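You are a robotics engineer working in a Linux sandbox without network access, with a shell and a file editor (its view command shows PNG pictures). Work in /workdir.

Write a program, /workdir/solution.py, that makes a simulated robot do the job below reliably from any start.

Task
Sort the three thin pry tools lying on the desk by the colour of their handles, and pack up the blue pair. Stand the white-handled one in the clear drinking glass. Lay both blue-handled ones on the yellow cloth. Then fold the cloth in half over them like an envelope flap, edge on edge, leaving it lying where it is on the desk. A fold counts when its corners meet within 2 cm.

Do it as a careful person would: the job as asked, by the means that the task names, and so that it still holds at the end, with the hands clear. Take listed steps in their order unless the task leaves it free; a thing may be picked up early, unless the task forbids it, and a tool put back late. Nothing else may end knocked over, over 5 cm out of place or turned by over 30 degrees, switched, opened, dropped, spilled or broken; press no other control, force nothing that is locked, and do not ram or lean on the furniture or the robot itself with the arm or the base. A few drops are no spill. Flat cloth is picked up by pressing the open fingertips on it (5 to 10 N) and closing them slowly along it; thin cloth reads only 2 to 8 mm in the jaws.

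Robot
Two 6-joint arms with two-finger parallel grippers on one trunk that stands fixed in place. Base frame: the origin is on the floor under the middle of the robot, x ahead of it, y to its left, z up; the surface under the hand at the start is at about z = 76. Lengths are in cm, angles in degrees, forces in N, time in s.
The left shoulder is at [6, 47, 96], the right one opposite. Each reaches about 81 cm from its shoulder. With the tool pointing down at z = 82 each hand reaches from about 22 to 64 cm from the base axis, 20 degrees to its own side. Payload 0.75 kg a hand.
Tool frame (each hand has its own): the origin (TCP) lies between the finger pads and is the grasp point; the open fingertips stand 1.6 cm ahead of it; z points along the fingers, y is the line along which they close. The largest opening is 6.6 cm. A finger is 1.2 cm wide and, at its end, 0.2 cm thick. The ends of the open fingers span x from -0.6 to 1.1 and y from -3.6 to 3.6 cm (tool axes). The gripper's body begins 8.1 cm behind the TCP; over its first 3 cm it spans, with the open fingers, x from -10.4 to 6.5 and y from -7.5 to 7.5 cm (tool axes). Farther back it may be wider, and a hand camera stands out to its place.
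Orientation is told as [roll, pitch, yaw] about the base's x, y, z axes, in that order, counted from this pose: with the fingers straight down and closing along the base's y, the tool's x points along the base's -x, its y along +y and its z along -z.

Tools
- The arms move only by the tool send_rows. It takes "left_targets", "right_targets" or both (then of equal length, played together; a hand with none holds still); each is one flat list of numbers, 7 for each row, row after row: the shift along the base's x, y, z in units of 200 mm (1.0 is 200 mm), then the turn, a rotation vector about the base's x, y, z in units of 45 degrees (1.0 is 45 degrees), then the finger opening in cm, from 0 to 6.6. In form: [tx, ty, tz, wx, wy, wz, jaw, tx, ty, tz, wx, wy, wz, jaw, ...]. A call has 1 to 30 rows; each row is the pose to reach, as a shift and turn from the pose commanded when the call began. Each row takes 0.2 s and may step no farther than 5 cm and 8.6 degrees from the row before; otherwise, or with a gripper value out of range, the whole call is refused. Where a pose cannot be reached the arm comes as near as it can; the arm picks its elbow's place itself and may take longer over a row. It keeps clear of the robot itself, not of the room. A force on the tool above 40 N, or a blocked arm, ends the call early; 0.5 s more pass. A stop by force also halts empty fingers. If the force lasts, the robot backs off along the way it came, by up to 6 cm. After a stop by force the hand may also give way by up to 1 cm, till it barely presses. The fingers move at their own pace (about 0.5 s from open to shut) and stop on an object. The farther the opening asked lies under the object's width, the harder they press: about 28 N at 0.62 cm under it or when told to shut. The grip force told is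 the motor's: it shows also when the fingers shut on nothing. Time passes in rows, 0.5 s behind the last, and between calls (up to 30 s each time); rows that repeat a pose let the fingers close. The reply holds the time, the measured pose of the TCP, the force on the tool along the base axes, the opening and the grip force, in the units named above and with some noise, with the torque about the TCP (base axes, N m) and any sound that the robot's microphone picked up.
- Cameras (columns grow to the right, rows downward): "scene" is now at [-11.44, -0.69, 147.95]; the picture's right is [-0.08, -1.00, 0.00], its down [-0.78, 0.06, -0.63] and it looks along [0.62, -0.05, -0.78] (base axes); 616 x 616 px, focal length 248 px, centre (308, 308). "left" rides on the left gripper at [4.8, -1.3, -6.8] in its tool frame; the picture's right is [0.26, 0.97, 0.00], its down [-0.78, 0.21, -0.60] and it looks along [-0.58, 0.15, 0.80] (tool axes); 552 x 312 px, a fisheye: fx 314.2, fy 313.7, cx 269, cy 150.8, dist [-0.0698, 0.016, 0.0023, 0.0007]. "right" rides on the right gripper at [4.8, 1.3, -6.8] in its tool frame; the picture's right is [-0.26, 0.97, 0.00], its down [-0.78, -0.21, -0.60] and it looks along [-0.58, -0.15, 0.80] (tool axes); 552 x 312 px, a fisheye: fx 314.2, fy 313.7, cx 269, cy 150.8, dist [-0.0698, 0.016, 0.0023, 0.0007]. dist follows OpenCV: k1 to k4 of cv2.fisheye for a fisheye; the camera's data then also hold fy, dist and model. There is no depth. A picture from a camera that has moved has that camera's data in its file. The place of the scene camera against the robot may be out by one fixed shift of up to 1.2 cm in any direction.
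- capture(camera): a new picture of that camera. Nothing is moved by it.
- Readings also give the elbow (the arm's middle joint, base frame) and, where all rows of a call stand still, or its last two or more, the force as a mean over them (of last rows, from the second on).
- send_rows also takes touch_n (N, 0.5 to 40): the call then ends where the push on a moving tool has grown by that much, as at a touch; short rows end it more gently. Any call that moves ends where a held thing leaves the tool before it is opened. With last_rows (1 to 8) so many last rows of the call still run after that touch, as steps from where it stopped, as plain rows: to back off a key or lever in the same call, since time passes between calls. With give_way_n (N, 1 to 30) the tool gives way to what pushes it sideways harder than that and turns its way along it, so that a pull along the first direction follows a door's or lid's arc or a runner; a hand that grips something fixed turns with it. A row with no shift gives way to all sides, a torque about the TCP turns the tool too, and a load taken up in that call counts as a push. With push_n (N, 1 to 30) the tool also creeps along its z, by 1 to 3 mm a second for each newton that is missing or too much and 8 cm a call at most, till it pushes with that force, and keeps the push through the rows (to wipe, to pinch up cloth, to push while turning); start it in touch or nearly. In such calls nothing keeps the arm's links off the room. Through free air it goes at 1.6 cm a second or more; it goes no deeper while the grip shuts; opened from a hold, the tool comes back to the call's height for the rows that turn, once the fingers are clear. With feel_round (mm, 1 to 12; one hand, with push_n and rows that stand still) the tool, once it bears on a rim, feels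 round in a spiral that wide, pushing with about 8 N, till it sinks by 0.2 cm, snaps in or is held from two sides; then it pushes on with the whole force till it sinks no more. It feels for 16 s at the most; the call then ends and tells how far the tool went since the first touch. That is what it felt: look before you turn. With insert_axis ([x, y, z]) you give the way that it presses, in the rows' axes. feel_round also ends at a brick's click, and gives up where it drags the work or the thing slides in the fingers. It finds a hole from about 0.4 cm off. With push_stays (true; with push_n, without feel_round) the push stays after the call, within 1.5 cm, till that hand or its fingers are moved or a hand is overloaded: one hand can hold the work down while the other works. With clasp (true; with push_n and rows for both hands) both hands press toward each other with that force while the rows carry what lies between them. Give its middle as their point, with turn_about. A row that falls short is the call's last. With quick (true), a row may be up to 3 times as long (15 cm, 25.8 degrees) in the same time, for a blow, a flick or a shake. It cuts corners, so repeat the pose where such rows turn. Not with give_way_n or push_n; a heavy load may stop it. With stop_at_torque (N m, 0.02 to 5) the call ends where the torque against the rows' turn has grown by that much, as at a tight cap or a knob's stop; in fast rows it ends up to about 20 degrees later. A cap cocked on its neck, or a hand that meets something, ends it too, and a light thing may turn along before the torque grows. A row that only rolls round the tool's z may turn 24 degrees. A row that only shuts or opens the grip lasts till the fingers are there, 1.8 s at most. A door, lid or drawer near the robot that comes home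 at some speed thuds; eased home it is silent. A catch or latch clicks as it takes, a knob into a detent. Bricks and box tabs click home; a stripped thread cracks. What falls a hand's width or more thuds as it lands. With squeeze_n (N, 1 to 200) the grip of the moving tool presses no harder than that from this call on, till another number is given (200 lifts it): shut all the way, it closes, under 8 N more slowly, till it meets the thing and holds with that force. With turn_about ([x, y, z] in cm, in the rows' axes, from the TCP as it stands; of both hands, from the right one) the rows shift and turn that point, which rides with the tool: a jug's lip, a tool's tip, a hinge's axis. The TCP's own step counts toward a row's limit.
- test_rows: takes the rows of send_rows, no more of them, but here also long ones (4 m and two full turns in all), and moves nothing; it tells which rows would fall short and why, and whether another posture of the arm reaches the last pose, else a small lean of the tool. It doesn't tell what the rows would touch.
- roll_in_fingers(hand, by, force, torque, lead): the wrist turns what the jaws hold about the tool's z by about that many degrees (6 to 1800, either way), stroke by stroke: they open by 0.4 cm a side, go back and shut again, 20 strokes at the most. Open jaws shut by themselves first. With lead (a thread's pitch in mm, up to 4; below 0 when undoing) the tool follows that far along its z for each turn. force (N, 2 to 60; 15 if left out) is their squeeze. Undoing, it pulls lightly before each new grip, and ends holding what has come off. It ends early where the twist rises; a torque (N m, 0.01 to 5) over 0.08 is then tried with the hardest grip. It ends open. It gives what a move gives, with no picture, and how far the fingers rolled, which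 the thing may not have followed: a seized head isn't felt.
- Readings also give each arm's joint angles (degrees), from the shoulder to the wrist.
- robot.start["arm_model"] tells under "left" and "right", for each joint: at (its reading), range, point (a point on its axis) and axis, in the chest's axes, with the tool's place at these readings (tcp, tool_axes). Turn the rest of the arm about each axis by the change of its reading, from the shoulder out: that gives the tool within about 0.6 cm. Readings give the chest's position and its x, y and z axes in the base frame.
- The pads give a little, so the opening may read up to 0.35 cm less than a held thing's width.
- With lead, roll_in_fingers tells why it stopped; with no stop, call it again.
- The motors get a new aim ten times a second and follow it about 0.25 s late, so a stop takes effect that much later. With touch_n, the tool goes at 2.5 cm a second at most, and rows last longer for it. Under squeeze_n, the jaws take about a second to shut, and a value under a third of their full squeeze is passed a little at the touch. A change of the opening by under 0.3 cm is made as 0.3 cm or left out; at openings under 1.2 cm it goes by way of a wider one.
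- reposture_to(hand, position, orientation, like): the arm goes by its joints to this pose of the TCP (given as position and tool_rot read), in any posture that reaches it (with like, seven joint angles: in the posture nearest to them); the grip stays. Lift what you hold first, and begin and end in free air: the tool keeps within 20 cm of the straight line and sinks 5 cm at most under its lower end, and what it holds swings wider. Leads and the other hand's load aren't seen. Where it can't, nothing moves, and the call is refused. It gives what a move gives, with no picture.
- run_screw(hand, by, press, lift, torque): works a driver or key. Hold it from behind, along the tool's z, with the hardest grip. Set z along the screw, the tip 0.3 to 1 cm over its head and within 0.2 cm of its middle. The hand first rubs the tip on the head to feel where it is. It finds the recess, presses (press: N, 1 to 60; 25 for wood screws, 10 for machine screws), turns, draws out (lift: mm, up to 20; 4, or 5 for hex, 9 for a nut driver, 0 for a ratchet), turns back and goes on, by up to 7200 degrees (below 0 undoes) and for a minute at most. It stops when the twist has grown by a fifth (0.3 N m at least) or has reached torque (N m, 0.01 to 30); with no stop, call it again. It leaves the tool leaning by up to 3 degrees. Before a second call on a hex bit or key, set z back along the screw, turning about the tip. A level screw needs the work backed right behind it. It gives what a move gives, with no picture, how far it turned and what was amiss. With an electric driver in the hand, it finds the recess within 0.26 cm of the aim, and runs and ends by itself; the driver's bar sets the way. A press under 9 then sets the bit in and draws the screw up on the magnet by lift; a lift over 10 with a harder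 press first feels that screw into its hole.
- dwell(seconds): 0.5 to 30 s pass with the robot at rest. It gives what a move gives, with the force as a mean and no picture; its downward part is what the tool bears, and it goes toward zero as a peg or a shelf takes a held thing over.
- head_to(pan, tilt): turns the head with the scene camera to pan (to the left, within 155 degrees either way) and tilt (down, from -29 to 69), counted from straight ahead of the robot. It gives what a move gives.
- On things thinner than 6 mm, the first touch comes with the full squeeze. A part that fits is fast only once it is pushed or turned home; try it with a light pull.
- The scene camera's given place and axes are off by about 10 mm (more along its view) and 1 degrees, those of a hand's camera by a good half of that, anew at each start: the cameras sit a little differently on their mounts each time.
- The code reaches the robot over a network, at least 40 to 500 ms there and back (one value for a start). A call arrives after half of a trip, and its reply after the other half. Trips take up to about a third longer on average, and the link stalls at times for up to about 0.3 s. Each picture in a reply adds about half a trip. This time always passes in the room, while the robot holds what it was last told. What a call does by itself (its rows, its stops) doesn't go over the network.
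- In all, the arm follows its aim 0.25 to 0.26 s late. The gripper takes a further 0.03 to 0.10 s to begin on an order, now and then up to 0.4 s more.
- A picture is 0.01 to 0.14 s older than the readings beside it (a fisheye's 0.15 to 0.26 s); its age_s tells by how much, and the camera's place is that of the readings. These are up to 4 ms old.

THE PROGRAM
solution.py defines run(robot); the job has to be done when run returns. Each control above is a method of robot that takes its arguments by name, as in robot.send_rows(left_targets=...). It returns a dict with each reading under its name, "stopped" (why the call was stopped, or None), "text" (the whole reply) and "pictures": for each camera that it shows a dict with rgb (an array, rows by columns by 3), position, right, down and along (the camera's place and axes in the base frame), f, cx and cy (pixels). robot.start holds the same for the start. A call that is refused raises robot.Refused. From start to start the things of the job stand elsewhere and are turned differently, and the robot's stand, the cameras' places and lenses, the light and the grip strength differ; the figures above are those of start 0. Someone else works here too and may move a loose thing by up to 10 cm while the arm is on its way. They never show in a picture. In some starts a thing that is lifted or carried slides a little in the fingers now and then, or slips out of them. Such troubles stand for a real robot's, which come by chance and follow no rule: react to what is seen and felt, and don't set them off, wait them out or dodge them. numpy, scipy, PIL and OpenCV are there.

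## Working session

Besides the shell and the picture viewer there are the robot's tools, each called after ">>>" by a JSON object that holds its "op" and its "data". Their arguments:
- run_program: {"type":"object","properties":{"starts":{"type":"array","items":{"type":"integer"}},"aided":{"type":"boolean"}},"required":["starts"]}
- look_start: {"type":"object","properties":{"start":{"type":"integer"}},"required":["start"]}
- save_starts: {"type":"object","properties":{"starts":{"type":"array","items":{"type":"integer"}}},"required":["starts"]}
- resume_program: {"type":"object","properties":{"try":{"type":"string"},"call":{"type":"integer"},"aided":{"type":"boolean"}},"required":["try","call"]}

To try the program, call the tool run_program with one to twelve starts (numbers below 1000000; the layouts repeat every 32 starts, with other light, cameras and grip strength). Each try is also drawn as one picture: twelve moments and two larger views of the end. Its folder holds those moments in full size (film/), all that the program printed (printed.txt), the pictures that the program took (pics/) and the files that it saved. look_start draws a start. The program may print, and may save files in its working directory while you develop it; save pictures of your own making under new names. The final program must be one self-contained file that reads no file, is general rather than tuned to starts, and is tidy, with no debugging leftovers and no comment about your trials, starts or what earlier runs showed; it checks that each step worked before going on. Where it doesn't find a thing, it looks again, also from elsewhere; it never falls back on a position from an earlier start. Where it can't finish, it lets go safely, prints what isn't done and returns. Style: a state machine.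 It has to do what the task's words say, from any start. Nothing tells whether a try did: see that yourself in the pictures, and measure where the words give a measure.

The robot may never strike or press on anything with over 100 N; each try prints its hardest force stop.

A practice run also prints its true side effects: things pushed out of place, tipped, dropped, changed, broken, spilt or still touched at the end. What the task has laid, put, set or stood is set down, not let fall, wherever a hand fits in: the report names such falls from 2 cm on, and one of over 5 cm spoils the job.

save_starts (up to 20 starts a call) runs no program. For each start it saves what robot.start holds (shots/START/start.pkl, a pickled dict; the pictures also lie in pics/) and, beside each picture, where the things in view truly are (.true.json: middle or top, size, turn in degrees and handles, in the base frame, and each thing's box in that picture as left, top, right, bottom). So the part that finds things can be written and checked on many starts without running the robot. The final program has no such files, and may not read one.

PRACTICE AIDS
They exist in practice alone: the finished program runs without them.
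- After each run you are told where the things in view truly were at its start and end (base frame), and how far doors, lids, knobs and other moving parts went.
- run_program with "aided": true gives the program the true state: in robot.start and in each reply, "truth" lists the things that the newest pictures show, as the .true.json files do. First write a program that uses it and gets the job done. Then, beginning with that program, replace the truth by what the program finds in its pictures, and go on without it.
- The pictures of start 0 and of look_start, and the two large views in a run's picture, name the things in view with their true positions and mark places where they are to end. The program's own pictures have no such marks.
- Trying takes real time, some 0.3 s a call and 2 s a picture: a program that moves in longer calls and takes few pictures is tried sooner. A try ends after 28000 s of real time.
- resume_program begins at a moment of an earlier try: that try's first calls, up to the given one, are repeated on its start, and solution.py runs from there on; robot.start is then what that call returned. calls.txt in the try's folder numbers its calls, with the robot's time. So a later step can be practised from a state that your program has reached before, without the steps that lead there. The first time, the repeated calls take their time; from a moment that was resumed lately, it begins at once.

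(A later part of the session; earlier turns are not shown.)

```bash
cd /workdir && cat dev/v0.py dev/v1.py dev/v2.py
```

```text
# ---------------------------------------------------------------- pictures

def balanced(rgb):
    """The picture with its colour cast taken out, judged by its brightest pale parts."""
    low, high = rgb.min(axis=-1), rgb.max(axis=-1)
    pale = (low > 0.7 * high) & (high > 120.0)
    if pale.mean() < 0.02:
        return rgb
    white = np.median(rgb[pale & (low >= np.median(low[pale]))], axis=0)
    return rgb * (white.mean() / white)


class View:
    """A picture together with the camera that took it."""

    def __init__(self, picture, shift=0.0):
        self.rgb = balanced(np.asarray(picture["rgb"], np.float32))
        self.origin = np.array(picture["position"], float) + shift
        self.axes = np.array([picture[key] for key in ("right", "down", "along")], float)
        self.focal = np.array([picture["f"], picture.get("fy", picture["f"])])
        self.centre = np.array([picture["cx"], picture["cy"]])
        self.dist = picture.get("dist")

    def pixels(self, points):
        local = (np.asarray(points, float) - self.origin) @ self.axes.T
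        if self.dist is None:
            scale = 1.0 / np.maximum(local[..., 2], 1e-3)
        else:
            radius = np.hypot(local[..., 0], local[..., 1]) + 1e-9
            angle = np.minimum(np.arctan2(radius, local[..., 2]), 1.5)
            scale = angle * np.polyval([*self.dist[::-1], 1.0], angle ** 2) / radius
        return local[..., :2] * scale[..., None] * self.focal + self.centre

    def sample(self, points):
        """The colours at a grid of points in the room, and which of the points are in the picture."""
        pixels = self.pixels(points).astype(np.float32)
        inside = np.all((pixels >= 0) & (pixels <= np.array(self.rgb.shape[1::-1]) - 1), axis=-1)
        return cv2.remap(self.rgb, pixels, None, cv2.INTER_LINEAR, borderMode=cv2.BORDER_REPLICATE), inside


class Plan:
    """A level rectangle of the room as a view shows it, drawn to scale; its columns run along the yaw."""

    def __init__(self, view, centre, half, z, cell, yaw=0.0):
        self.cell = cell
        self.along, self.across = (np.arange(-round(h / cell), round(h / cell) + 1) * cell
                                   for h in np.broadcast_to(half, 2))
        self.xy = (np.asarray(centre[:2]) + self.along[None, :, None] * heading(yaw)
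                   + self.across[:, None, None] * heading(yaw + 90.0))
        self.rgb, self.seen = view.sample(np.dstack([self.xy, np.full(self.xy.shape[:2], z)]))

    def cells(self, cm):
        return max(1, int(round(cm / self.cell)))

    def blur(self, image, cm):
        return cv2.GaussianBlur(image, (0, 0), cm / self.cell)


def yellow(rgb):
    red, green, blue = np.moveaxis(rgb, -1, 0)
    return (red > 70) & (green < 1.1 * red) & (green > 0.58 * red) & (blue < 0.58 * green)


def blueness(rgb):
    red, green, blue = np.moveaxis(rgb, -1, 0)
    return np.minimum(blue - red, 3.0 * (blue - 0.85 * green)) / (blue + 25.0)


def dark(rgb):
    return rgb.max(axis=-1) < 75


def camera_shift(view, arm):
    """How far a hand's camera sits from its given place, in the tool frame, judged by the fingertips."""
    brightness = cv2.GaussianBlur(view.rgb[..., :2].max(axis=-1), (0, 0), 0.8)
    tips, found = [], []
    for side in (-1.0, 1.0):
        tip = arm.tcp + arm.axes @ [0.4, side * (arm.gap / 2 + 0.05), FINGERTIP[2]]
        expected = view.pixels(tip)
        outward = view.pixels(tip + arm.axes @ [0.3, -0.1 * side, 0.3]) - expected
        rows, columns = np.indices(brightness.shape)
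        window = np.hypot(columns - expected[0], rows - expected[1]) < 80
        finger, ground = np.percentile(brightness[window], [4, 70])
        parts, _ = ndimage.label(ndimage.binary_opening(brightness < 0.6 * finger + 0.4 * ground))
        shape = np.isin(parts, [p for p in np.unique(parts[-1]) if p]) & window
        if ground < finger + 50 or not shape.any():
            return None
        points = np.argwhere(shape)[:, ::-1]
        apex = points[np.argmax(points @ outward)]
        if not 0.03 < shape[np.hypot(columns - apex[0], rows - apex[1]) < 14].mean() < 0.36:
            return None
        tips.append(tip)
        found.append(apex + outward / length(outward))
    fit = optimize.least_squares(lambda s: (view.pixels(np.array(tips) - arm.axes @ s) - found).ravel(), np.zeros(3))
    return fit.x if np.abs(fit.fun).max() < 4.0 and length(fit.x) < 3.0 else None


# ---------------------------------------------------------------- finding things

TOOL_LENGTH, HANDLE_LENGTH, TOOL_RADIUS = 13.4, 7.4, 0.35
GLASS_RADIUS, GLASS_HEIGHT, GLASS_FLOOR = 3.85, 9.2, 1.2
CLOTH_THICKNESS = 0.35


class Tool:
    """A pry tool lying flat; its yaw points from the handle to the blade."""

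    def __init__(self, colour, middle, yaw, score):
        self.colour, self.middle, self.yaw, self.score = colour, np.asarray(middle, float), yaw, score

    def point(self, from_butt):
        return self.middle + (from_butt - TOOL_LENGTH / 2) * heading(self.yaw)


def thin_lines(rgb, cell):
    """How clearly, from 0 to 1, each cell lies on a thin line that runs along the rows."""
    def cells(cm):
        return int(round(cm / cell))

    def smooth(image, cm):
        return cv2.GaussianBlur(image, (1, 0), 0.01, sigmaY=cm / cell)

    light = cv2.blur(np.log(rgb[..., ::2] + 30.0), (cells(1.2) | 1, 1))
    ridge = cv2.dilate(np.abs(smooth(light, 0.07) - smooth(light, 0.35)), np.ones((cells(0.6) | 1, 1), np.uint8))
    beside = np.roll(ridge, cells(1.5), 0), np.roll(ridge, -cells(1.5), 0)
    level = smooth(light, 0.2)
    step = np.abs(np.roll(level, cells(1.0), 0) - np.roll(level, -cells(1.0), 0))
    clear = ridge - 1.5 * np.minimum(*beside) - 0.25 * step - 0.003
    return np.clip(np.maximum(clear[..., 0], clear[..., 1]) / 0.015, 0.0, 1.0)


def blue_tools(view, centre, half, desk, cell):
    plan = Plan(view, centre, half, desk + TOOL_RADIUS, cell)
    blue = plan.blur(blueness(plan.rgb), 0.06) * plan.seen
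    parts, count = ndimage.label(blue > 0.2, np.ones((3, 3)))
    tools = []
    for label, box in enumerate(ndimage.find_objects(parts), 1):
        inside = parts[box] == label
        if inside.sum() * cell ** 2 < 1.0:
            continue
        points = plan.xy[box][inside & (blue[box] > 0.45 * blue[box][inside].max())]
        middle = points.mean(axis=0)
        spread, axes = np.linalg.eigh(np.cov(points.T))
        width, extent = np.sqrt(12.0 * np.abs(spread))
        if not (4.5 < extent < 9.5 and width < 1.5):
            continue
        strip = Plan(view, middle, (11.0, 2.5), desk + TOOL_RADIUS, 0.1, bearing(axes[:, 1]))
        line = (thin_lines(strip.rgb, strip.cell) * strip.seen)[np.abs(strip.across) < 0.25].max(axis=0)
        blade = {sign: line[np.abs(sign * strip.along - extent / 2 - 3.0) < 2.3].mean() for sign in (-1, 1)}
        sign = max(blade, key=blade.get)
        joint = middle + sign * axes[:, 1] * extent / 2
        tools.append(Tool("blue", joint - sign * axes[:, 1] * (HANDLE_LENGTH - TOOL_LENGTH / 2),
                          bearing(sign * axes[:, 1]), blade[sign] - blade[-sign]))
    return tools


def white_tool_along(view, middle, yaw, desk):
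    """Fits a white-handled tool to a line seen near the given one."""
    best = None
    for turn in np.arange(-6.0, 6.1, 1.0):
        strip = Plan(view, middle, (12.0, 2.5), desk + TOOL_RADIUS, 0.05, yaw + turn)
        known = strip.seen & ~dark(strip.blur(strip.rgb, 0.3))
        light = np.log(strip.rgb[..., 2] + 30.0)
        body = np.abs(strip.along) < TOOL_LENGTH / 2
        bands = light - cv2.blur(light, (1, strip.cells(1.0) | 1))
        sharp = np.abs(cv2.blur(bands * known, (strip.cells(5.0) | 1, 1))) ** 2
        sharp = ndimage.gaussian_filter1d(sharp[:, body].mean(axis=1), 0.2 / strip.cell)
        row = np.argmax(sharp * (np.abs(strip.across) < 0.8))
        if best is None or sharp[row] > best[0]:
            best = sharp[row], strip, known, light, row, yaw + turn
    _, strip, known, light, row, yaw = best
    off = np.abs(strip.across - strip.across[row])
    sides = [np.log(strip.rgb[known & body & (np.abs(strip.across - strip.across[row] - side) < 0.3)[:, None]] + 30.0)
             for side in (-1.1, 1.1)]
    if (min(map(len, sides)) < 100 or min(side.std(axis=0).max() for side in sides) > 0.13
            or np.abs(np.median(sides[0], axis=0) - np.median(sides[1], axis=0)).max() > 0.2):
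        return None
    known = known[off < 0.6].all(axis=0)
    line = thin_lines(strip.rgb, strip.cell)[off < 0.15].max(axis=0)
    bar = light[off < 0.2].mean(axis=0) - light[(off > 0.38) & (off < 0.65)].mean(axis=0)
    bar = np.clip(bar / 0.06, -1.0, 1.0)
    fits = []
    for sign in (-1.0, 1.0):
        for offset in np.arange(-3.0, 3.01, 0.1):
            s = sign * (strip.along - offset) + TOOL_LENGTH / 2
            handle, blade = known & (s > 0) & (s < HANDLE_LENGTH), known & (s > HANDLE_LENGTH) & (s < TOOL_LENGTH)
            beyond = known & (np.abs(s - TOOL_LENGTH / 2 - np.sign(s) * (TOOL_LENGTH / 2 + 1.5)) < 1.2)
            if min(handle.sum(), blade.sum()) * strip.cell > 3.0:
                score = (0.3 * line[handle].mean() + 0.4 * line[blade].mean()
                         + 0.2 * (bar[handle].mean() - bar[blade].mean()) - line[beyond].sum() * strip.cell / 6.0)
                fits.append((score, sign, offset, strip.rgb[off < 0.2][:, handle].reshape(-1, 3)))
    if not fits:
        return None
    score, sign, offset, colours = max(fits, key=lambda fit: fit[0])
    colour = np.percentile(colours, 30, axis=0)
    if colour.min() < max(0.72 * colour.max(), 0.65 * np.percentile(strip.rgb[strip.seen].max(axis=1), 75)):
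        return None
    middle = middle + offset * heading(yaw) + strip.across[row] * heading(yaw + 90.0)
    return Tool("white", middle, wrap(yaw + 90.0 - 90.0 * sign), score)


def white_tools(view, centre, half, desk):
    plan = Plan(view, centre, half, desk + TOOL_RADIUS, 0.1)
    size = len(plan.along)
    usable = plan.seen & ~dark(plan.blur(plan.rgb, 0.3)) & (plan.blur(blueness(plan.rgb), 0.4) < 0.1)
    layers = np.dstack([plan.rgb, usable]).astype(np.float32)
    lines = []
    for yaw in np.arange(0.0, 180.0, 4.0):
        turn = cv2.getRotationMatrix2D((size // 2, size // 2), yaw, 1.0)
        turned = cv2.warpAffine(layers, turn, (size, size), borderMode=cv2.BORDER_CONSTANT)
        line = thin_lines(turned[..., :3], plan.cell) * cv2.erode(turned[..., 3], np.ones((9, 1), np.uint8))
        score = (2.0 * cv2.blur(line, (plan.cells(TOOL_LENGTH), 5))
                 - 1.3 * cv2.blur(line, (plan.cells(1.3 * TOOL_LENGTH), 5)))
        for _ in range(2):
            _, peak, _, (column, row) = cv2.minMaxLoc(score)
            middle = centre + plan.along[column] * heading(yaw) + plan.across[row] * heading(yaw + 90.0)
            lines.append((peak, middle, yaw))
            cv2.circle(score, (column, row), plan.cells(3.0), 0.0, -1)
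    distinct = []
    for peak, middle, yaw in sorted(lines, key=lambda found: -found[0]):
        if peak > 0.35 and len(distinct) < 6 and all(length(middle - other) > 2.0 for other, _ in distinct):
            distinct.append((middle, yaw))
    tools = [white_tool_along(view, middle, yaw, desk) for middle, yaw in distinct]
    return sorted((tool for tool in tools if tool), key=lambda tool: -tool.score)


def find_glass(view, centre, half, desk):
    """The middle of the ring that looks most like the glass's rim, and how much of the ring shows."""
    plan = Plan(view, centre, half + GLASS_RADIUS + 0.5, desk + GLASS_HEIGHT, 0.1)
    light = np.log(plan.rgb[..., 1] + 30.0)
    known = (plan.seen & ~ndimage.binary_dilation(dark(plan.blur(plan.rgb, 0.35)), iterations=4)).astype(np.float32)
    light = plan.blur(light, 0.09)
    xx, yy, xy = (cv2.Sobel(light, cv2.CV_32F, *order, ksize=3) / 4.0 for order in ((2, 0), (0, 2), (1, 1)))
    margin = plan.cells(GLASS_RADIUS + 0.5)
    angles = np.arange(0.0, 360.0, 5.0)
    ridges = []
    for c, s in map(heading, angles[:len(angles) // 2]):
        across = c * c * xx + 2 * c * s * xy + s * s * yy
        along = s * s * xx - 2 * c * s * xy + c * c * yy
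        ridges.append(np.clip((across - 2.0 * np.abs(along)) / 0.012, 0.0, 1.0) * known)
    best = (None, 0.0)
    for radius in GLASS_RADIUS + np.arange(-0.3, 0.31, 0.075):
        votes = weight = 0.0
        for index, angle in enumerate(angles):
            dx, dy = np.round(radius / plan.cell * heading(angle)).astype(int)
            part = np.s_[margin + dy:len(light) - margin + dy, margin + dx:len(light) - margin + dx]
            votes = votes + ridges[index % len(ridges)][part]
            weight = weight + known[part]
        share = votes / np.maximum(weight, 0.7 * len(angles))
        row, column = np.unravel_index(np.argmax(share), share.shape)
        if share[row, column] > best[1]:
            best = (plan.xy[margin + row, margin + column], float(share[row, column]))
    return best


def behind_glass(view, point, glass, desk):
    """Whether a view shows a point of the desk through the glass."""
    shares = np.linspace(0.0, GLASS_HEIGHT / (view.origin[Z] - desk), 8)
    return any(length(point + share * (view.origin[XY] - point) - glass) < GLASS_RADIUS + 0.7 for share in shares)


def bar_across_rim(view, glass, toward, desk):
    """How clearly a pale bar reaches out of the glass over its rim, about toward a bearing; 1 is clear."""
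    best = 0.0
    for angle in toward + np.arange(-70.0, 71.0, 2.5):
        for turn in np.arange(-30.0, 31.0, 7.5):
            strip = Plan(view, glass + GLASS_RADIUS * heading(angle), (2.6, 1.0), desk + GLASS_HEIGHT, 0.07, angle + turn)
            light = np.log(strip.rgb[..., 2] + 30.0)
            bands = light - cv2.blur(light, (1, strip.cells(0.7) | 1))
            middle = np.abs(strip.across) < 0.55
            inner, outer = (np.median(bands[middle][:, part], axis=1) for part in (strip.along < -0.4, strip.along > 0.4))
            rim = light[:, np.abs(strip.along) < 0.4].min(axis=1)
            gap = rim[np.abs(strip.across) < 0.2].mean() - max(rim[strip.across > 0.6].mean(), rim[strip.across < -0.6].mean())
            if strip.seen.all():
                best = max(best, min(inner.std() / 0.02, outer.std() / 0.02, gap / 0.3))
    return best


def find_cloth(view, desk):
    """The corners of the largest solid yellow patch on the desk, counterclockwise, or None."""
    plan = Plan(view, (40.0, 0.0), (60.0, 110.0), desk + CLOTH_THICKNESS, 0.25)
    patch = ndimage.binary_fill_holes(yellow(plan.rgb) & plan.seen)
    disc = cv2.getStructuringElement(cv2.MORPH_ELLIPSE, (plan.cells(2.5) | 1,) * 2)
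    parts, count = ndimage.label(cv2.morphologyEx(patch.astype(np.uint8), cv2.MORPH_OPEN, disc))
    best = (None, 0.0)
    for label in range(1, count + 1):
        points = plan.xy[parts == label].astype(np.float32)
        box = cv2.minAreaRect(points)
        area = len(points) * plan.cell ** 2
        solid = area / max(np.prod(box[1]), 1.0)
        if area > 250.0 and solid > 0.75 and max(box[1]) < 45.0 and area * solid ** 4 > best[1]:
            best = (cv2.boxPoints(box).astype(float), area * solid ** 4)
    return best[0]


def is_square(corners):
    sides = np.linalg.norm(np.roll(corners, 1, axis=0) - corners, axis=1)
    return sides.min() > 0.88 * sides.max()


def farthest_cloth(view, inside, toward, desk):
    """The point farthest toward a bearing of the yellow patch round a given point, or None."""
    plan = Plan(view, inside, 36.0, desk + CLOTH_THICKNESS, 0.25, toward)
    parts, _ = ndimage.label(ndimage.binary_opening(yellow(plan.rgb) & plan.seen, iterations=3))
    near = np.bincount(parts[np.linalg.norm(plan.xy - inside, axis=2) < 8.0])[1:]
    if not near.any():
        return None
    rows, columns = np.nonzero(parts == 1 + np.argmax(near))
    tip = columns >= columns.max() - 2
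    return plan.xy[rows[tip], columns[tip]].mean(axis=0)


def cloth_corner(view, near, outward, z, half=5.0, by_finger=True):
    """The tip of the cloth farthest along a bearing and the way that it points, or None where it is hidden."""
    plan = Plan(view, near, half, z, 0.05, outward)
    cloth = ndimage.binary_opening(yellow(plan.rgb) & plan.seen, iterations=2)
    parts, count = ndimage.label(cloth)
    inner = np.bincount(parts[:, plan.along < 0.0].ravel(), minlength=count + 1)[1:]
    if not count or inner.max() * plan.cell ** 2 < 2.0:
        return None
    rows, columns = np.nonzero(parts == 1 + np.argmax(inner))
    tip = columns >= columns.max() - 2
    point = plan.xy[rows[tip], columns[tip]].mean(axis=0) + 0.15 * heading(outward)
    around = Plan(view, point, 0.4, z, 0.05, outward)
    behind = Plan(view, point - 1.2 * heading(outward), 0.35, z, 0.05, outward)
    if (columns.max() > len(plan.along) - 4 or not around.seen.all() or by_finger and finger(around.rgb).mean() > 0.1
            or yellow(behind.rgb).mean() < 0.7):
        return None
    body = plan.xy[rows, columns]
    return point, bearing(point - body[np.linalg.norm(body - point, axis=1) < 3.0].mean(axis=0))


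def finger(rgb):
    return dark(rgb) & (rgb[..., 1] < 1.25 * rgb[..., 0] + 8.0)
```

```bash
cd /workdir && cat dev/d.py dev/p.py dev/quiet.py dev/lg.sh dev/tr.py dev/caps.py dev/pl.py dev/ds.py; ls runs | tail -20
```

```text
import pickle, os, sys
np.set_printoptions(precision=1, suppress=True, linewidth=200)
def ticket(kind):
    for i in range(100):
        try: os.mkdir(f'/workdir/dev/tick/{kind}{i}'); return i
        except FileExistsError: pass
class Spy:
    def __init__(s,r): s.r=r; s.start=r.start; s.Refused=r.Refused; s.last=r.start; s.n=0; s.job=None; s.truth=None
    def __getattr__(s,k): return getattr(s.r,k)
    def send_rows(s,**k): s.last=s.r.send_rows(**k); return s.last
    def capture(s,camera):
        r=s.r.capture(camera=camera); f=sys._getframe(1)
        while f.f_code.co_name in('look','look_from','see_scene','<genexpr>','<dictcomp>'): f=f.f_back
        s.truth=r.get('truth')
        pickle.dump({**s.last,**r,'cal':{a.side:a.camera_shift for a in s.job.rig.arms}},open(f"cap_{s.n:02d}_{f.f_code.co_name.replace('_','')}_{camera}.pkl",'wb')); s.n+=1
        return r
def report(job,tag):
    job.robot.capture(camera='scene'); T=job.robot.truth
    if not T: return
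    for t in T:
        if 'cloth' in t['name']:
            c=np.array(t['own_corners']); f=job.cloth.ahead; E=np.array([[*heading(f),0],[*heading(f+90),0],[0,0,1]])
            if tag=='pinched': print('z',c[3,2],c[2,2],*[f'g{a.gap}/{a.aim[YAW]:.0f}' for a in job.grips],end=' '); job.c0=getattr(job,'c0',c)
            elif tag=='held': print(tag,E@(c[3]-c[0]),E@(c[2]-c[1]),'lag',*[round((E@a.lag)[1],1) for a in job.grips],end=' ')
            else: print(tag,E@(c[3]-c[0]),E@(c[2]-c[1]),round(length(c[3]-c[0]),1),round(length(c[2]-c[1]),1),'drag',(E@(c[0]-job.c0[0]))[:2],(E@(c[1]-job.c0[1]))[:2],end=' ')
def hook(name,after):
    old=getattr(Job,name)
    def new(self,*a):
        r=old(self,*a); after(self); return r
    new.__name__=name; setattr(Job,name,new)
_pinch=Job.pinch
def pinched(self,arm,grip): _pinch(self,arm,grip); self.robot.capture(camera=arm.side)
Job.pinch=pinched
hook('pinch_corners',lambda j:report(j,'pinched'))
hook('land_flap',lambda j:report(j,'held'))
hook('release_flap',lambda j:report(j,'LAID'))
_press=Rig.press
def press(self,arm,spot,force):
    L=[]; sh=self.shift
    def shift(a,by,**k): sh(a,by,**k); L.append(np.r_[a.at[XYZ]-spot,a.lag[Z],a.force])
    self.shift=shift
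    try:
        _press(self,arm,spot,force)
        if force>5: self.robot.capture(camera=arm.side)
    finally:
        del self.shift; open('press.txt','a').write(f'{arm.side} {spot} yaw {arm.aim[YAW]:.0f} lean {length(arm.aim[LEAN]):.0f}\n'+np.array2string(np.array(L),precision=2)+'\n')
Rig.press=press
PAR=[{}]; PAR1=[{}]; ONLY_FOLD=False
def run(robot):
    one=robot.start['head pan, tilt'][0]<-25 or robot.start['right_position'][1]<-30; k=ticket('one' if one else 'two'); P=PAR1 if one else PAR; p=P[k%len(P)]; print(k,' '.join(f'{a}={b}' for a,b in p.items()))
    for key,v in p.items():
        if key[-1] in '012': FOLD[int(key[-1])][key[:-1]]=v
        else: globals()[key]=v
    spy=Spy(robot); job=Job(spy); spy.job=job
    if ONLY_FOLD: job.pick_white=job.check_cloth; job.todo=job.todo[2:]
    job.run()
ONLY_FOLD=False

_run=run
def run(robot):
    import sys,traceback
    with open('log.txt','w') as f:
        o=sys.stdout; sys.stdout=f
        try: _run(robot)
        except Exception as e: print('CRASH',repr(e)[:120],[(t.name,t.lineno) for t in traceback.extract_tb(e.__traceback__)][1:])
        finally: sys.stdout=o
#!/bin/bash
for d in /workdir/runs/$1_*; do echo "$(basename $d | cut -c10-): $(cat $d/log.txt | cut -c1-600 | sed 's/ (the readings are.*//; s/; the commanded pose.*//; s/, approached as far.*//; s/the force on the tool passed its limit//' | tr '\n' ' ' | tr -s ' ' | sed 's/\[ /[/g; s/ \]/]/g')"; done | sort -k2 -n
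"trace of cloth corners over the captures from the first pinch on: tr.py dirs"
import pickle,glob,sys,numpy as np
for D in sys.argv[1:]:
    c0=None; out=[]
    for f in sorted(glob.glob(D+'/cap_*.pkl')):
        if not any(k in f for k in('landflap','report')): continue
        d=pickle.load(open(f,'rb')); c=[np.array(t['own_corners']) for t in d.get('truth',[]) if 'cloth' in t['name']]
        if not c: continue
        c=c[0]
        if c0 is None: c0=c; a=np.radians(-45 if c[0,1]<-30 else 0); E=np.array([[np.cos(a),np.sin(a),0],[-np.sin(a),np.cos(a),0],[0,0,1]]); continue
        F=lambda v:','.join(f'{x:.1f}' for x in v)
        out.append(f"R {F(E@(c[2]-c0[1]))} lowR {F((E@(c[1]-c0[1]))[:2])} lowL {F((E@(c[0]-c0[0]))[:2])}")
        if len(out)==4: break
    print(D[5:],' | '.join(out))
"montage of pickled captures: caps.py COLS SCALE files (scene pictures are cropped round the cloth)"
import sys,cv2,pickle,numpy as np,os
sys.path.insert(0,'/workdir/dev'); from cam import *
cols=int(sys.argv[1]); sc=float(sys.argv[2]); ims=[]; W,H=int(552*sc),int(312*sc)
for f in sys.argv[3:]:
    d=pickle.load(open(f,'rb')); cam,p=next(iter(d['pictures'].items())); im=np.ascontiguousarray(p['rgb'][...,::-1]); st=int(f.split('start')[1].split('/')[0])%32
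    if cam=='scene':
        c=proj(p,[[42,-55,78]] if st in(11,18) else [[35,-2,78]])[0]; s=p['f']/248*(75 if st in(11,18) else 90)
        M=np.array([[W/(2*s),0,W/2-c[0]*W/(2*s)],[0,W/(2*s),H/2-c[1]*W/(2*s)]]); im=cv2.warpAffine(im,M,(W,H),flags=cv2.INTER_CUBIC)
    else: im=cv2.resize(im,(W,H),interpolation=cv2.INTER_AREA)
    cv2.putText(im,f.split('start')[1].split('/')[0]+':'+os.path.basename(f)[4:-4],(3,14),0,0.5,(0,0,255),1); ims.append(im)
while len(ims)%cols: ims.append(np.zeros_like(ims[0]))
cv2.imwrite('/workdir/dev/a.png',np.vstack([np.hstack(ims[i:i+cols]) for i in range(0,len(ims),cols)]))
"plan views of scene captures in the cloth frame with true corners: pl.py COLS files"
import os,sys; os.chdir('/workdir'); exec(open('dev/h.py').read())
ims=[];L=[]
for f in sys.argv[2:]:
    d=pickle.load(open(f,'rb')); cam,p=next(iter(d['pictures'].items())); v=View(p); st=int(f.split('start')[1].split('/')[0])%32
    one=st in(11,18); yaw=-45 if one else 0; c=np.array([40.5,-57.5]) if one else np.array([34.,-7-5*(st==25)])
    P=Plan(v,c,(22,16),76.8,0.14,yaw-90); im=u8(P.rgb)[::-1].copy()
    for t in d.get('truth') or []:
        if 'cloth' in t['name']:
            for k,q in enumerate(np.array(t['own_corners'])):
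                o=q[:2]-c; cv2.circle(im,(int((o@heading(yaw-90)+22)/0.14),int((16-o@heading(yaw))/0.14)),2,(0,0,255) if k>1 else (255,0,0),-1)
    ims.append(im); L.append(name(f))
mont(ims,int(sys.argv[1]),L)
"data set of hand views with the true flat tools"
import os,sys; os.chdir('/workdir'); exec(open('dev/h.py').read())
def V(f,rgb=None):
    d=pickle.load(open(f,'rb')); cam=next(iter(d['pictures'])); 
    if cam=='scene': return d,View(d['pictures'][cam]),None
    a=FA(d,cam); p=d['pictures'][cam]
    if rgb: p=dict(p,rgb=rgb(p['rgb']))
    return d,View(p,a.axes@(d['cal'][cam] if 'cal' in d else cal(os.path.dirname(f),cam))),a
def white_home(f):
    st=int(f.split('start')[1].split('/')[0])%32
    return (np.array([59.4,-32.6]),-45.) if st in(11,18) else (np.array([30.3,24.-5*(st==25)]),0.)
def shown(v,a,m,yaw):
    s=Plan(v,m,(7.2,0.8),76.35,0.2,yaw); return s.seen.all() and dark(s.blur(s.rgb,0.3)).mean()<0.02
if __name__=='__main__':
    out=[]
    for f in sorted(glob.glob('runs/*/cap_*_left.pkl')+glob.glob('runs/*/cap_*_right.pkl')):
        try: d,v,a=V(f)
        except Exception as e: continue
        m,yaw=white_home(f); T=[t for t in d.get('truth') or [] if t['name']=='pry tool']
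        if T and yaw<0: pass
        w=[t for t in T if length(np.array(t['centre'][:2])-m)<0.7]
        if w and shown(v,a,m,yaw): out.append(f)
    json.dump(out,open('dev/white.json','w')); print(len(out),len({f.split('/')[1].split('start')[1] for f in out}))
029_start85
030_start21
031_start21
032_start21
033_start10
033_start117
033_start12
033_start14
033_start16
033_start5
033_start8
033_start9
035_start117
035_start16
035_start17
035_start22
035_start23
035_start24
035_start8
035_start9
```

```bash
cd /workdir && ls runs/035_start117 runs/035_start117/film | head -80; cat runs/035_start117/log.txt; cat runs/035_start117/press.txt | head -80
```

```text
runs/035_start117:
calls.txt
cap_00_seecloth_scene.pkl
cap_01_seecloth_scene.pkl
cap_02_checkcamera_right.pkl
cap_03_checkcamera_left.pkl
cap_04_alignscenecamera_left.pkl
cap_05_viewsround_left.pkl
cap_06_seeglass_left.pkl
cap_07_viewsround_left.pkl
cap_08_findtool_left.pkl
cap_09_pick_left.pkl
cap_10_pick_left.pkl
cap_11_viewsround_left.pkl
cap_12_findtool_left.pkl
cap_13_pick_left.pkl
cap_14_pick_left.pkl
cap_15_viewsround_left.pkl
cap_16_findtool_left.pkl
cap_17_pick_left.pkl
cap_18_pick_left.pkl
cap_19_viewsround_left.pkl
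cap_20_findtool_left.pkl
cap_21_pick_left.pkl
cap_22_pick_left.pkl
cap_23_seeglass_left.pkl
cap_24_seeglass_left.pkl
cap_25_viewsround_left.pkl
cap_26_findtool_left.pkl
cap_27_pick_left.pkl
cap_28_pick_left.pkl
cap_29_layblue_left.pkl
cap_30_checkblue_left.pkl
cap_31_viewsround_left.pkl
cap_32_findtool_left.pkl
cap_33_pick_left.pkl
cap_34_pick_left.pkl
cap_35_layblue_left.pkl
cap_36_checkblue_left.pkl
cap_37_checkcloth_scene.pkl
cap_38_pinch_left.pkl
cap_39_pinch_left.pkl
cap_40_pinch_left.pkl
cap_41_press_left.pkl
cap_42_pinched_left.pkl
cap_43_pinch_right.pkl
cap_44_pinch_right.pkl
cap_45_pinch_right.pkl
cap_46_press_right.pkl
cap_47_pinched_right.pkl
cap_48_report_scene.pkl
cap_49_landflap_left.pkl
cap_50_landflap_right.pkl
cap_51_landflap_left.pkl
cap_52_landflap_right.pkl
cap_53_landflap_left.pkl
cap_54_landflap_right.pkl
cap_55_report_scene.pkl
cap_56_report_scene.pkl
cap_57_checkcloth_scene.pkl
film
film.png
log.txt
pics
press.txt
printed.txt
solution.py

runs/035_start117/film:
00_0s.png
01_31s.png
02_53s.png
03_88s.png
04_124s.png
05_156s.png
06_218s.png
07_270s.png
08_380s.png
09_504s.png
10_549s.png
7 
pick_white: stopped in row 4 (left hand): the held thing left the tool; the commanded pose is now the measured one
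stand_white: stopped in row 5 (left hand): the held thing left the tool; the commanded pose is now the measured one
pick_white: stopped in row 4 (left hand): the held thing left the tool; the commanded pose is now the measured one
z 77.6 76.8 g0.59/-25 g0.53/45 held [ 1.3 -1.7  3.2] [1.  1.3 2.1] lag 0.2 -0.1 LAID [-0.8  0.2  0.8] [-0.9  0.6  0.9] 1.1 1.4 drag [-0.5 -0.1] [-0.1 -0. ] Done.
left [27.2 24.2 76. ] yaw 1 lean 0
[[ 0.04 -0.09  1.85  0.61 -5.65  6.3   5.38]
 [ 0.14 -0.21  1.71  0.72 -3.2   2.42  5.76]
 [ 0.25 -0.3   1.5   0.76  2.9  -3.77  6.63]
 [ 0.05 -0.11  1.2   0.71  3.15 -4.09  6.8 ]
 [-0.06  0.06  0.98  0.74  2.73 -4.08  6.65]
 [-0.15  0.11  0.69  0.7  -0.08 -0.85  6.43]
 [-0.13  0.11  0.41  0.67 -0.2  -1.56  6.3 ]
 [-0.1   0.11  0.16  0.67 -0.29 -1.6   6.24]
 [-0.11  0.11  0.    0.76 -0.96 -0.94  9.49]]
left [27.  24.6 76. ] yaw 2 lean 0
[[ 0.13 -0.05  2.    0.25 -3.78  5.63  5.46]
 [ 0.17 -0.15  1.91  0.41 -0.3   1.78  6.12]
 [ 0.18 -0.23  1.72  0.47  4.14 -2.58  6.59]
 [-0.09  0.03  1.5   0.5   4.12 -3.79  6.29]
 [-0.09  0.04  1.14  0.39  0.67 -1.54  6.45]
 [-0.14  0.12  0.82  0.32 -1.2   0.95  6.04]
 [-0.12  0.09  0.58  0.33 -1.33  0.38  6.49]
 [-0.07  0.07  0.31  0.31 -0.37 -0.04  6.36]
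 [-0.08  0.05  0.05  0.3  -1.21  0.82  6.62]
 [-0.08  0.05  0.    0.5  -2.86  3.81 12.41]]
left [26.3 24.2 76. ] yaw 6 lean 0
[[ 0.38 -0.17  1.91  0.36  0.49  1.17  6.  ]
 [ 0.31 -0.18  1.73  0.43  3.93 -2.66  6.91]
 [ 0.09  0.07  1.5   0.45  3.82 -3.02  6.43]
 [ 0.08  0.07  1.2   0.4   3.6  -2.36  6.74]
 [-0.05 -0.02  1.    0.45  3.51 -2.09  6.67]
 [-0.09 -0.03  0.72  0.42  3.74 -2.39  6.43]
 [-0.08 -0.07  0.46  0.41  3.86 -2.22  6.72]
 [-0.09 -0.04  0.26  0.46  2.92 -1.72  6.39]
 [-0.11 -0.05  0.    0.45  2.3  -2.29  9.78]
 [-0.1  -0.07  0.    0.7  -0.09 -0.63 19.94]]
left [26.1 24.9 76. ] yaw 6 lean 0
[[ 0.39 -0.07  1.91  0.27 -1.56  3.65  5.78]
 [ 0.35 -0.27  1.79  0.4   3.83 -2.33  6.77]
 [ 0.13 -0.07  1.54  0.4   4.16 -3.11  6.26]
 [ 0.02 -0.01  1.36  0.47  4.32 -2.6   6.77]
 [-0.02  0.02  1.03  0.39  4.12 -2.97  7.12]
 [-0.08  0.09  0.76  0.37  1.71 -0.09  6.75]
 [-0.08  0.07  0.41  0.27  1.1  -0.41  6.28]
 [-0.08  0.06  0.23  0.34  0.51  0.23  6.16]
 [-0.08  0.05  0.    0.36  0.61  0.26  8.97]
 [-0.07  0.03  0.    0.61  1.95  0.13 17.94]]
left [28.5 19.3 76. ] yaw 1 lean 0
[[-0.03 -0.12  1.79  0.01 -5.6   5.14  5.13]
 [ 0.04 -0.19  1.68  0.15 -3.64  2.52  5.25]
 [ 0.19 -0.17  1.63  0.35  2.06 -3.77  5.91]
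 [ 0.07  0.    1.38  0.35  2.59 -4.3   5.98]
 [ 0.06 -0.01  1.14  0.36  3.06 -3.91  6.06]
 [ 0.02  0.08  0.84  0.31  3.25 -3.75  6.41]
 [-0.    0.08  0.56  0.28  3.1  -3.89  6.11]
 [-0.03  0.12  0.31  0.28  3.14 -3.69  6.3 ]
 [-0.03  0.14  0.11  0.33  2.92 -3.78  5.8 ]
 [-0.01  0.13 -0.03  0.44  2.78 -3.2   9.97]]
left [28.6 14.3 76. ] yaw 1 lean 0
[[ 0.18 -0.2   1.89  0.14 -1.51  2.37  4.37]
 [ 0.1  -0.09  1.73  0.23  2.92 -3.85  5.1 ]
 [ 0.11 -0.1   1.55  0.3   3.39 -4.12  6.15]
 [ 0.1  -0.07  1.31  0.31  3.7  -3.65  5.98]
 [-0.06  0.07  1.06  0.31  3.14 -3.32  5.31]
 [-0.13  0.12  0.75  0.25  1.17 -0.1   5.61]
 [-0.12  0.12  0.5   0.25  0.49  0.    5.89]
 [-0.13  0.13  0.22  0.22  0.76  0.34  5.73]
 [-0.12  0.15 -0.02  0.23  0.2   0.1   5.73]
 [-0.11  0.13 -0.04  0.46 -0.28  1.25 12.5 ]]
left [56.7  7.6 76.4] yaw -25 lean 18
[[  0.04  -0.06   1.39  -0.68 -13.32  10.23   2.49]
 [  0.06  -0.05   1.38  -0.44   1.83  -2.82   3.8 ]
 [  0.02  -0.02   1.13  -0.44   9.13  -8.04   4.1 ]
 [  0.     0.04   0.88  -0.44   8.85  -7.49   4.11]
 [  0.01   0.06   0.74  -0.33  -2.02   0.32   4.65]
 [ -0.02   0.07   0.46  -0.36  -2.21   1.09   4.51]
 [ -0.01   0.09   0.26  -0.31  -3.77   2.5    4.97]
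 [  0.02   0.07   0.15  -0.17  -7.33   5.26   6.29]
 [  0.11  -0.03   0.14   0.06  -2.18   1.16   7.19]
 [  0.15  -0.06   0.1    0.27  -7.59   5.41   9.68]
 [  0.17  -0.03   0.08   0.5  -16.89  13.35  11.44]]
right [ 56.1 -21.7  76.4] yaw 45 lean 0
[[  0.05   0.04   1.41   0.38   0.71   0.4    4.77]
 [ -0.06  -0.02   1.02   0.24   4.86   1.92   4.74]
```

```bash
cd /workdir && head -c 3000 runs/035_start117/calls.txt; echo; wc -l runs/035_start117/calls.txt; cat runs/035_start16/log.txt
```

```text
1 2.3 s send_rows
2 2.6 s capture
3 4.4 s head_to
4 4.8 s capture
5 8.3 s send_rows
6 9.4 s send_rows
7 9.7 s capture
8 13.4 s send_rows
9 17.5 s send_rows
10 18.6 s send_rows
11 18.9 s capture
12 21.9 s send_rows
13 23.0 s send_rows
14 23.3 s capture
15 25.8 s send_rows
16 26.8 s send_rows
17 27.1 s capture
18 29.6 s send_rows
19 30.7 s send_rows
20 31.0 s capture
21 33.3 s send_rows
22 34.4 s send_rows
23 34.7 s capture
24 37.5 s send_rows
25 38.6 s send_rows
26 38.9 s capture
27 41.5 s send_rows
28 42.5 s send_rows
29 43.6 s send_rows
30 44.6 s send_rows
31 45.7 s send_rows
32 46.0 s capture
33 47.8 s send_rows
34 48.9 s send_rows
35 49.9 s send_rows
36 51.0 s send_rows
37 51.3 s capture
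38 53.3 s send_rows
39 54.8 s send_rows
40 56.2 s send_rows
41 57.6 s send_rows
42 59.1 s send_rows
43 60.5 s send_rows
44 62.0 s send_rows
45 63.4 s send_rows
46 64.8 s send_rows
47 66.3 s send_rows
48 67.7 s send_rows
49 69.2 s send_rows
50 70.6 s send_rows
51 72.0 s send_rows
52 74.1 s send_rows
53 76.2 s send_rows
54 78.5 s send_rows
55 81.1 s send_rows
56 82.6 s send_rows
57 83.6 s send_rows
58 84.0 s capture
59 86.8 s send_rows
60 87.9 s send_rows
61 88.2 s capture
62 90.9 s send_rows
63 92.0 s send_rows
64 93.0 s send_rows
65 94.1 s send_rows
66 94.4 s capture
67 96.3 s send_rows
68 97.3 s send_rows
69 98.4 s send_rows
70 99.4 s send_rows
71 99.7 s capture
72 101.8 s send_rows
73 103.3 s send_rows
74 104.7 s send_rows
75 106.1 s send_rows
76 107.6 s send_rows
77 109.0 s send_rows
78 110.5 s send_rows
79 111.9 s send_rows
80 113.3 s send_rows
81 114.8 s send_rows
82 116.2 s send_rows
83 117.7 s send_rows
84 119.1 s send_rows
85 120.6 s send_rows
86 122.0 s send_rows
87 124.4 s send_rows
88 126.1 s send_rows
89 128.4 s send_rows
90 130.4 s send_rows
91 131.7 s send_rows
92 133.3 s send_rows
93 134.3 s send_rows
94 134.7 s capture
95 137.5 s send_rows
96 138.6 s send_rows
97 138.9 s capture
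98 141.4 s send_rows
99 142.4 s send_rows
100 143.5 s send_rows
101 144.5 s send_rows
102 145.6 s send_rows
103 145.9 s capture
104 147.8 s send_rows
105 148.8 s send_rows
106 149.8 s send_rows
107 150.9 s send_rows
108 151.2 s capture
109 153.2 s send_rows
110 154.7 s send_rows
111 156.1 s send_rows
112 157.6 s send_rows
113 159.0 s send_rows
114 160.4 s send_rows
115 161.9 s send_rows
116 163.3 s send_rows
117 164.8 s send_rows
118 166.2 s send_rows
119 167.7 s send_rows
120 169.1 s send_rows
121 170.5 s send_rows
122 172.0 s send_rows
123 173.4 s send_rows
124 174.8 s send_rows
125 176.9 s send_rows
126 179.2 s send_rows
127 181.1 s send_rows
128 183.7 s send_rows
129 185.2 s send_rows
130 186.2 s send_rows
131 186.5 s capture
132 189.3 s send_rows
133 190.4 s send_rows
134 190.7 s capture
135 193.2 s send_rows
136 194.2 s send_rows
137 195.3 s send_rows
138 196.3 s send_rows
139 197.4 s send_rows
140 197.7 s capture
141 199.5 s send_rows
142 200.6 s send_rows
143 201.6 s send_rows
144 202.6 s send_rows
145 203.0 s capture
146 205.0 s send_rows
147 206.4 s send_rows

406 runs/035_start117/calls.txt
0 
lay_blue: stopped in row 1 (left hand): the held thing left the tool; the commanded pose is now the measured one
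pick_blue: the blue tool is not where it was
pick_blue: no blue tool is to be seen
pick_blue: no blue tool is to be seen
pick_blue: no blue tool is to be seen
pick_blue: no blue tool is to be seen
pick_blue: no blue tool is to be seen
Not done: lay both blue tools on the cloth; fold the cloth
```

```bash
cd /workdir && cat runs/035_start16/printed.txt | head -30; cat runs/035_start117/printed.txt | head; sed -n 140,200p runs/035_start16/calls.txt | tr '\n' ';'; cat dev/h.py; cat dev/c6.py
```

```text
140 185.1 s send_rows;141 186.1 s send_rows;142 186.3 s capture;143 188.3 s send_rows;144 189.2 s send_rows;145 189.5 s capture;146 191.2 s send_rows;147 192.3 s send_rows;148 193.3 s send_rows;149 194.2 s send_rows;150 195.2 s send_rows;151 195.5 s capture;152 196.6 s send_rows;153 197.5 s send_rows;154 198.5 s send_rows;155 199.5 s send_rows;156 199.8 s capture;157 201.1 s send_rows;158 202.4 s send_rows;159 203.8 s send_rows;160 205.2 s send_rows;161 206.6 s send_rows;162 207.9 s send_rows;163 209.3 s send_rows;164 210.6 s send_rows;165 212.0 s send_rows;166 213.4 s send_rows;167 214.8 s send_rows;168 216.1 s send_rows;169 217.5 s send_rows;170 218.8 s send_rows;171 220.2 s send_rows;172 221.6 s send_rows;173 224.0 s send_rows;174 225.5 s send_rows;175 229.1 s send_rows;176 230.1 s send_rows;177 230.3 s capture;178 231.4 s send_rows;179 232.5 s send_rows;180 233.5 s send_rows;181 234.5 s send_rows;182 235.4 s send_rows;183 236.4 s send_rows;184 237.4 s send_rows;185 238.3 s send_rows;186 239.3 s send_rows;187 240.3 s send_rows;188 241.3 s send_rows;189 243.7 s send_rows;190 245.2 s send_rows;191 246.8 s send_rows;192 247.8 s send_rows;193 248.1 s capture;194 252.4 s send_rows;195 253.3 s send_rows;196 253.6 s capture;197 255.3 s send_rows;198 256.3 s send_rows;199 256.5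 s capture;200 258.5 s send_rows;"harness: loads m.py + v*.py and captures"
import pickle,glob,os,sys,json,time
exec(''.join(open(f'/workdir/dev/{n}.py').read() for n in ('m','v0','v1','v2') if os.path.exists(f'/workdir/dev/{n}.py')))
np.set_printoptions(precision=2, suppress=True, linewidth=200)
class FA:
    def __init__(s,d,side):
        s.side=side; s.aim=pose((0,0),0,0); Arm.read(s,d)
def load(f,cam=None):
    d=pickle.load(open(f,'rb')); cam=cam or next(iter(d['pictures'])); return d,d['pictures'][cam],(FA(d,cam) if cam!='scene' else None)
def name(f): return f.split('/')[-2].replace('_start',':')+':'+os.path.basename(f)[4:-4]
_cal={}
def cal(run,side):
    if (run,side) not in _cal:
        S=[]
        for f in sorted(glob.glob(f'{run}/cap_*_{side}.pkl')):
            d,p,a=load(f)
            if a.gap>6:
                s=camera_shift(View(p),a)
                if s is not None: S.append(s)
        _cal[run,side]=np.median(S,0) if S else np.zeros(3)
    return _cal[run,side]
def view(f):
    d,p,a=load(f)
    return d,(View(p,a.axes@cal(os.path.dirname(f),a.side)) if a else View(p)),a
def u8(im): return np.ascontiguousarray(np.clip(im,0,255).astype(np.uint8)[...,::-1]) if im.ndim==3 else cv2.cvtColor(np.clip(im,0,255).astype(np.uint8),cv2.COLOR_GRAY2BGR)
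def mont(ims,cols,labels=None):
    H=max(i.shape[0] for i in ims); W=max(i.shape[1] for i in ims); out=np.zeros((H*(-(-len(ims)//cols)),W*cols,3),np.uint8)
    for k,i in enumerate(ims):
        y,x=k//cols*H,k%cols*W; out[y:y+i.shape[0],x:x+i.shape[1]]=i
        if labels: cv2.putText(out,labels[k],(x+2,y+11),0,0.38,(0,0,255),1)
    cv2.imwrite('/workdir/dev/a.png',out)
exec(open('/workdir/dev/ds.py').read().split("if __name__")[0])
out=[]
for f in sorted(glob.glob('runs/03[3-9]*/cap_*checkblue*')+glob.glob('runs/025*/cap_*checkblue*')):
    d,v,a=V(f); plan=Plan(v,a.at[:2]+5*heading(a.at[YAW]),16,76.75,0.1); blue=plan.blur(blueness(plan.rgb),0.06)*plan.seen
    parts,n=ndimage.label(blue>0.2,np.ones((3,3)))
    for l in range(1,n+1):
        m=parts==l
        if m.sum()<200: continue
        p=plan.xy[m&(blue>0.45*blue[m].max())]; w,e=np.sqrt(12*np.abs(np.linalg.eigvalsh(np.cov(p.T)))); out.append(f'{w:.2f}/{e:.1f}')
print(*out)
```

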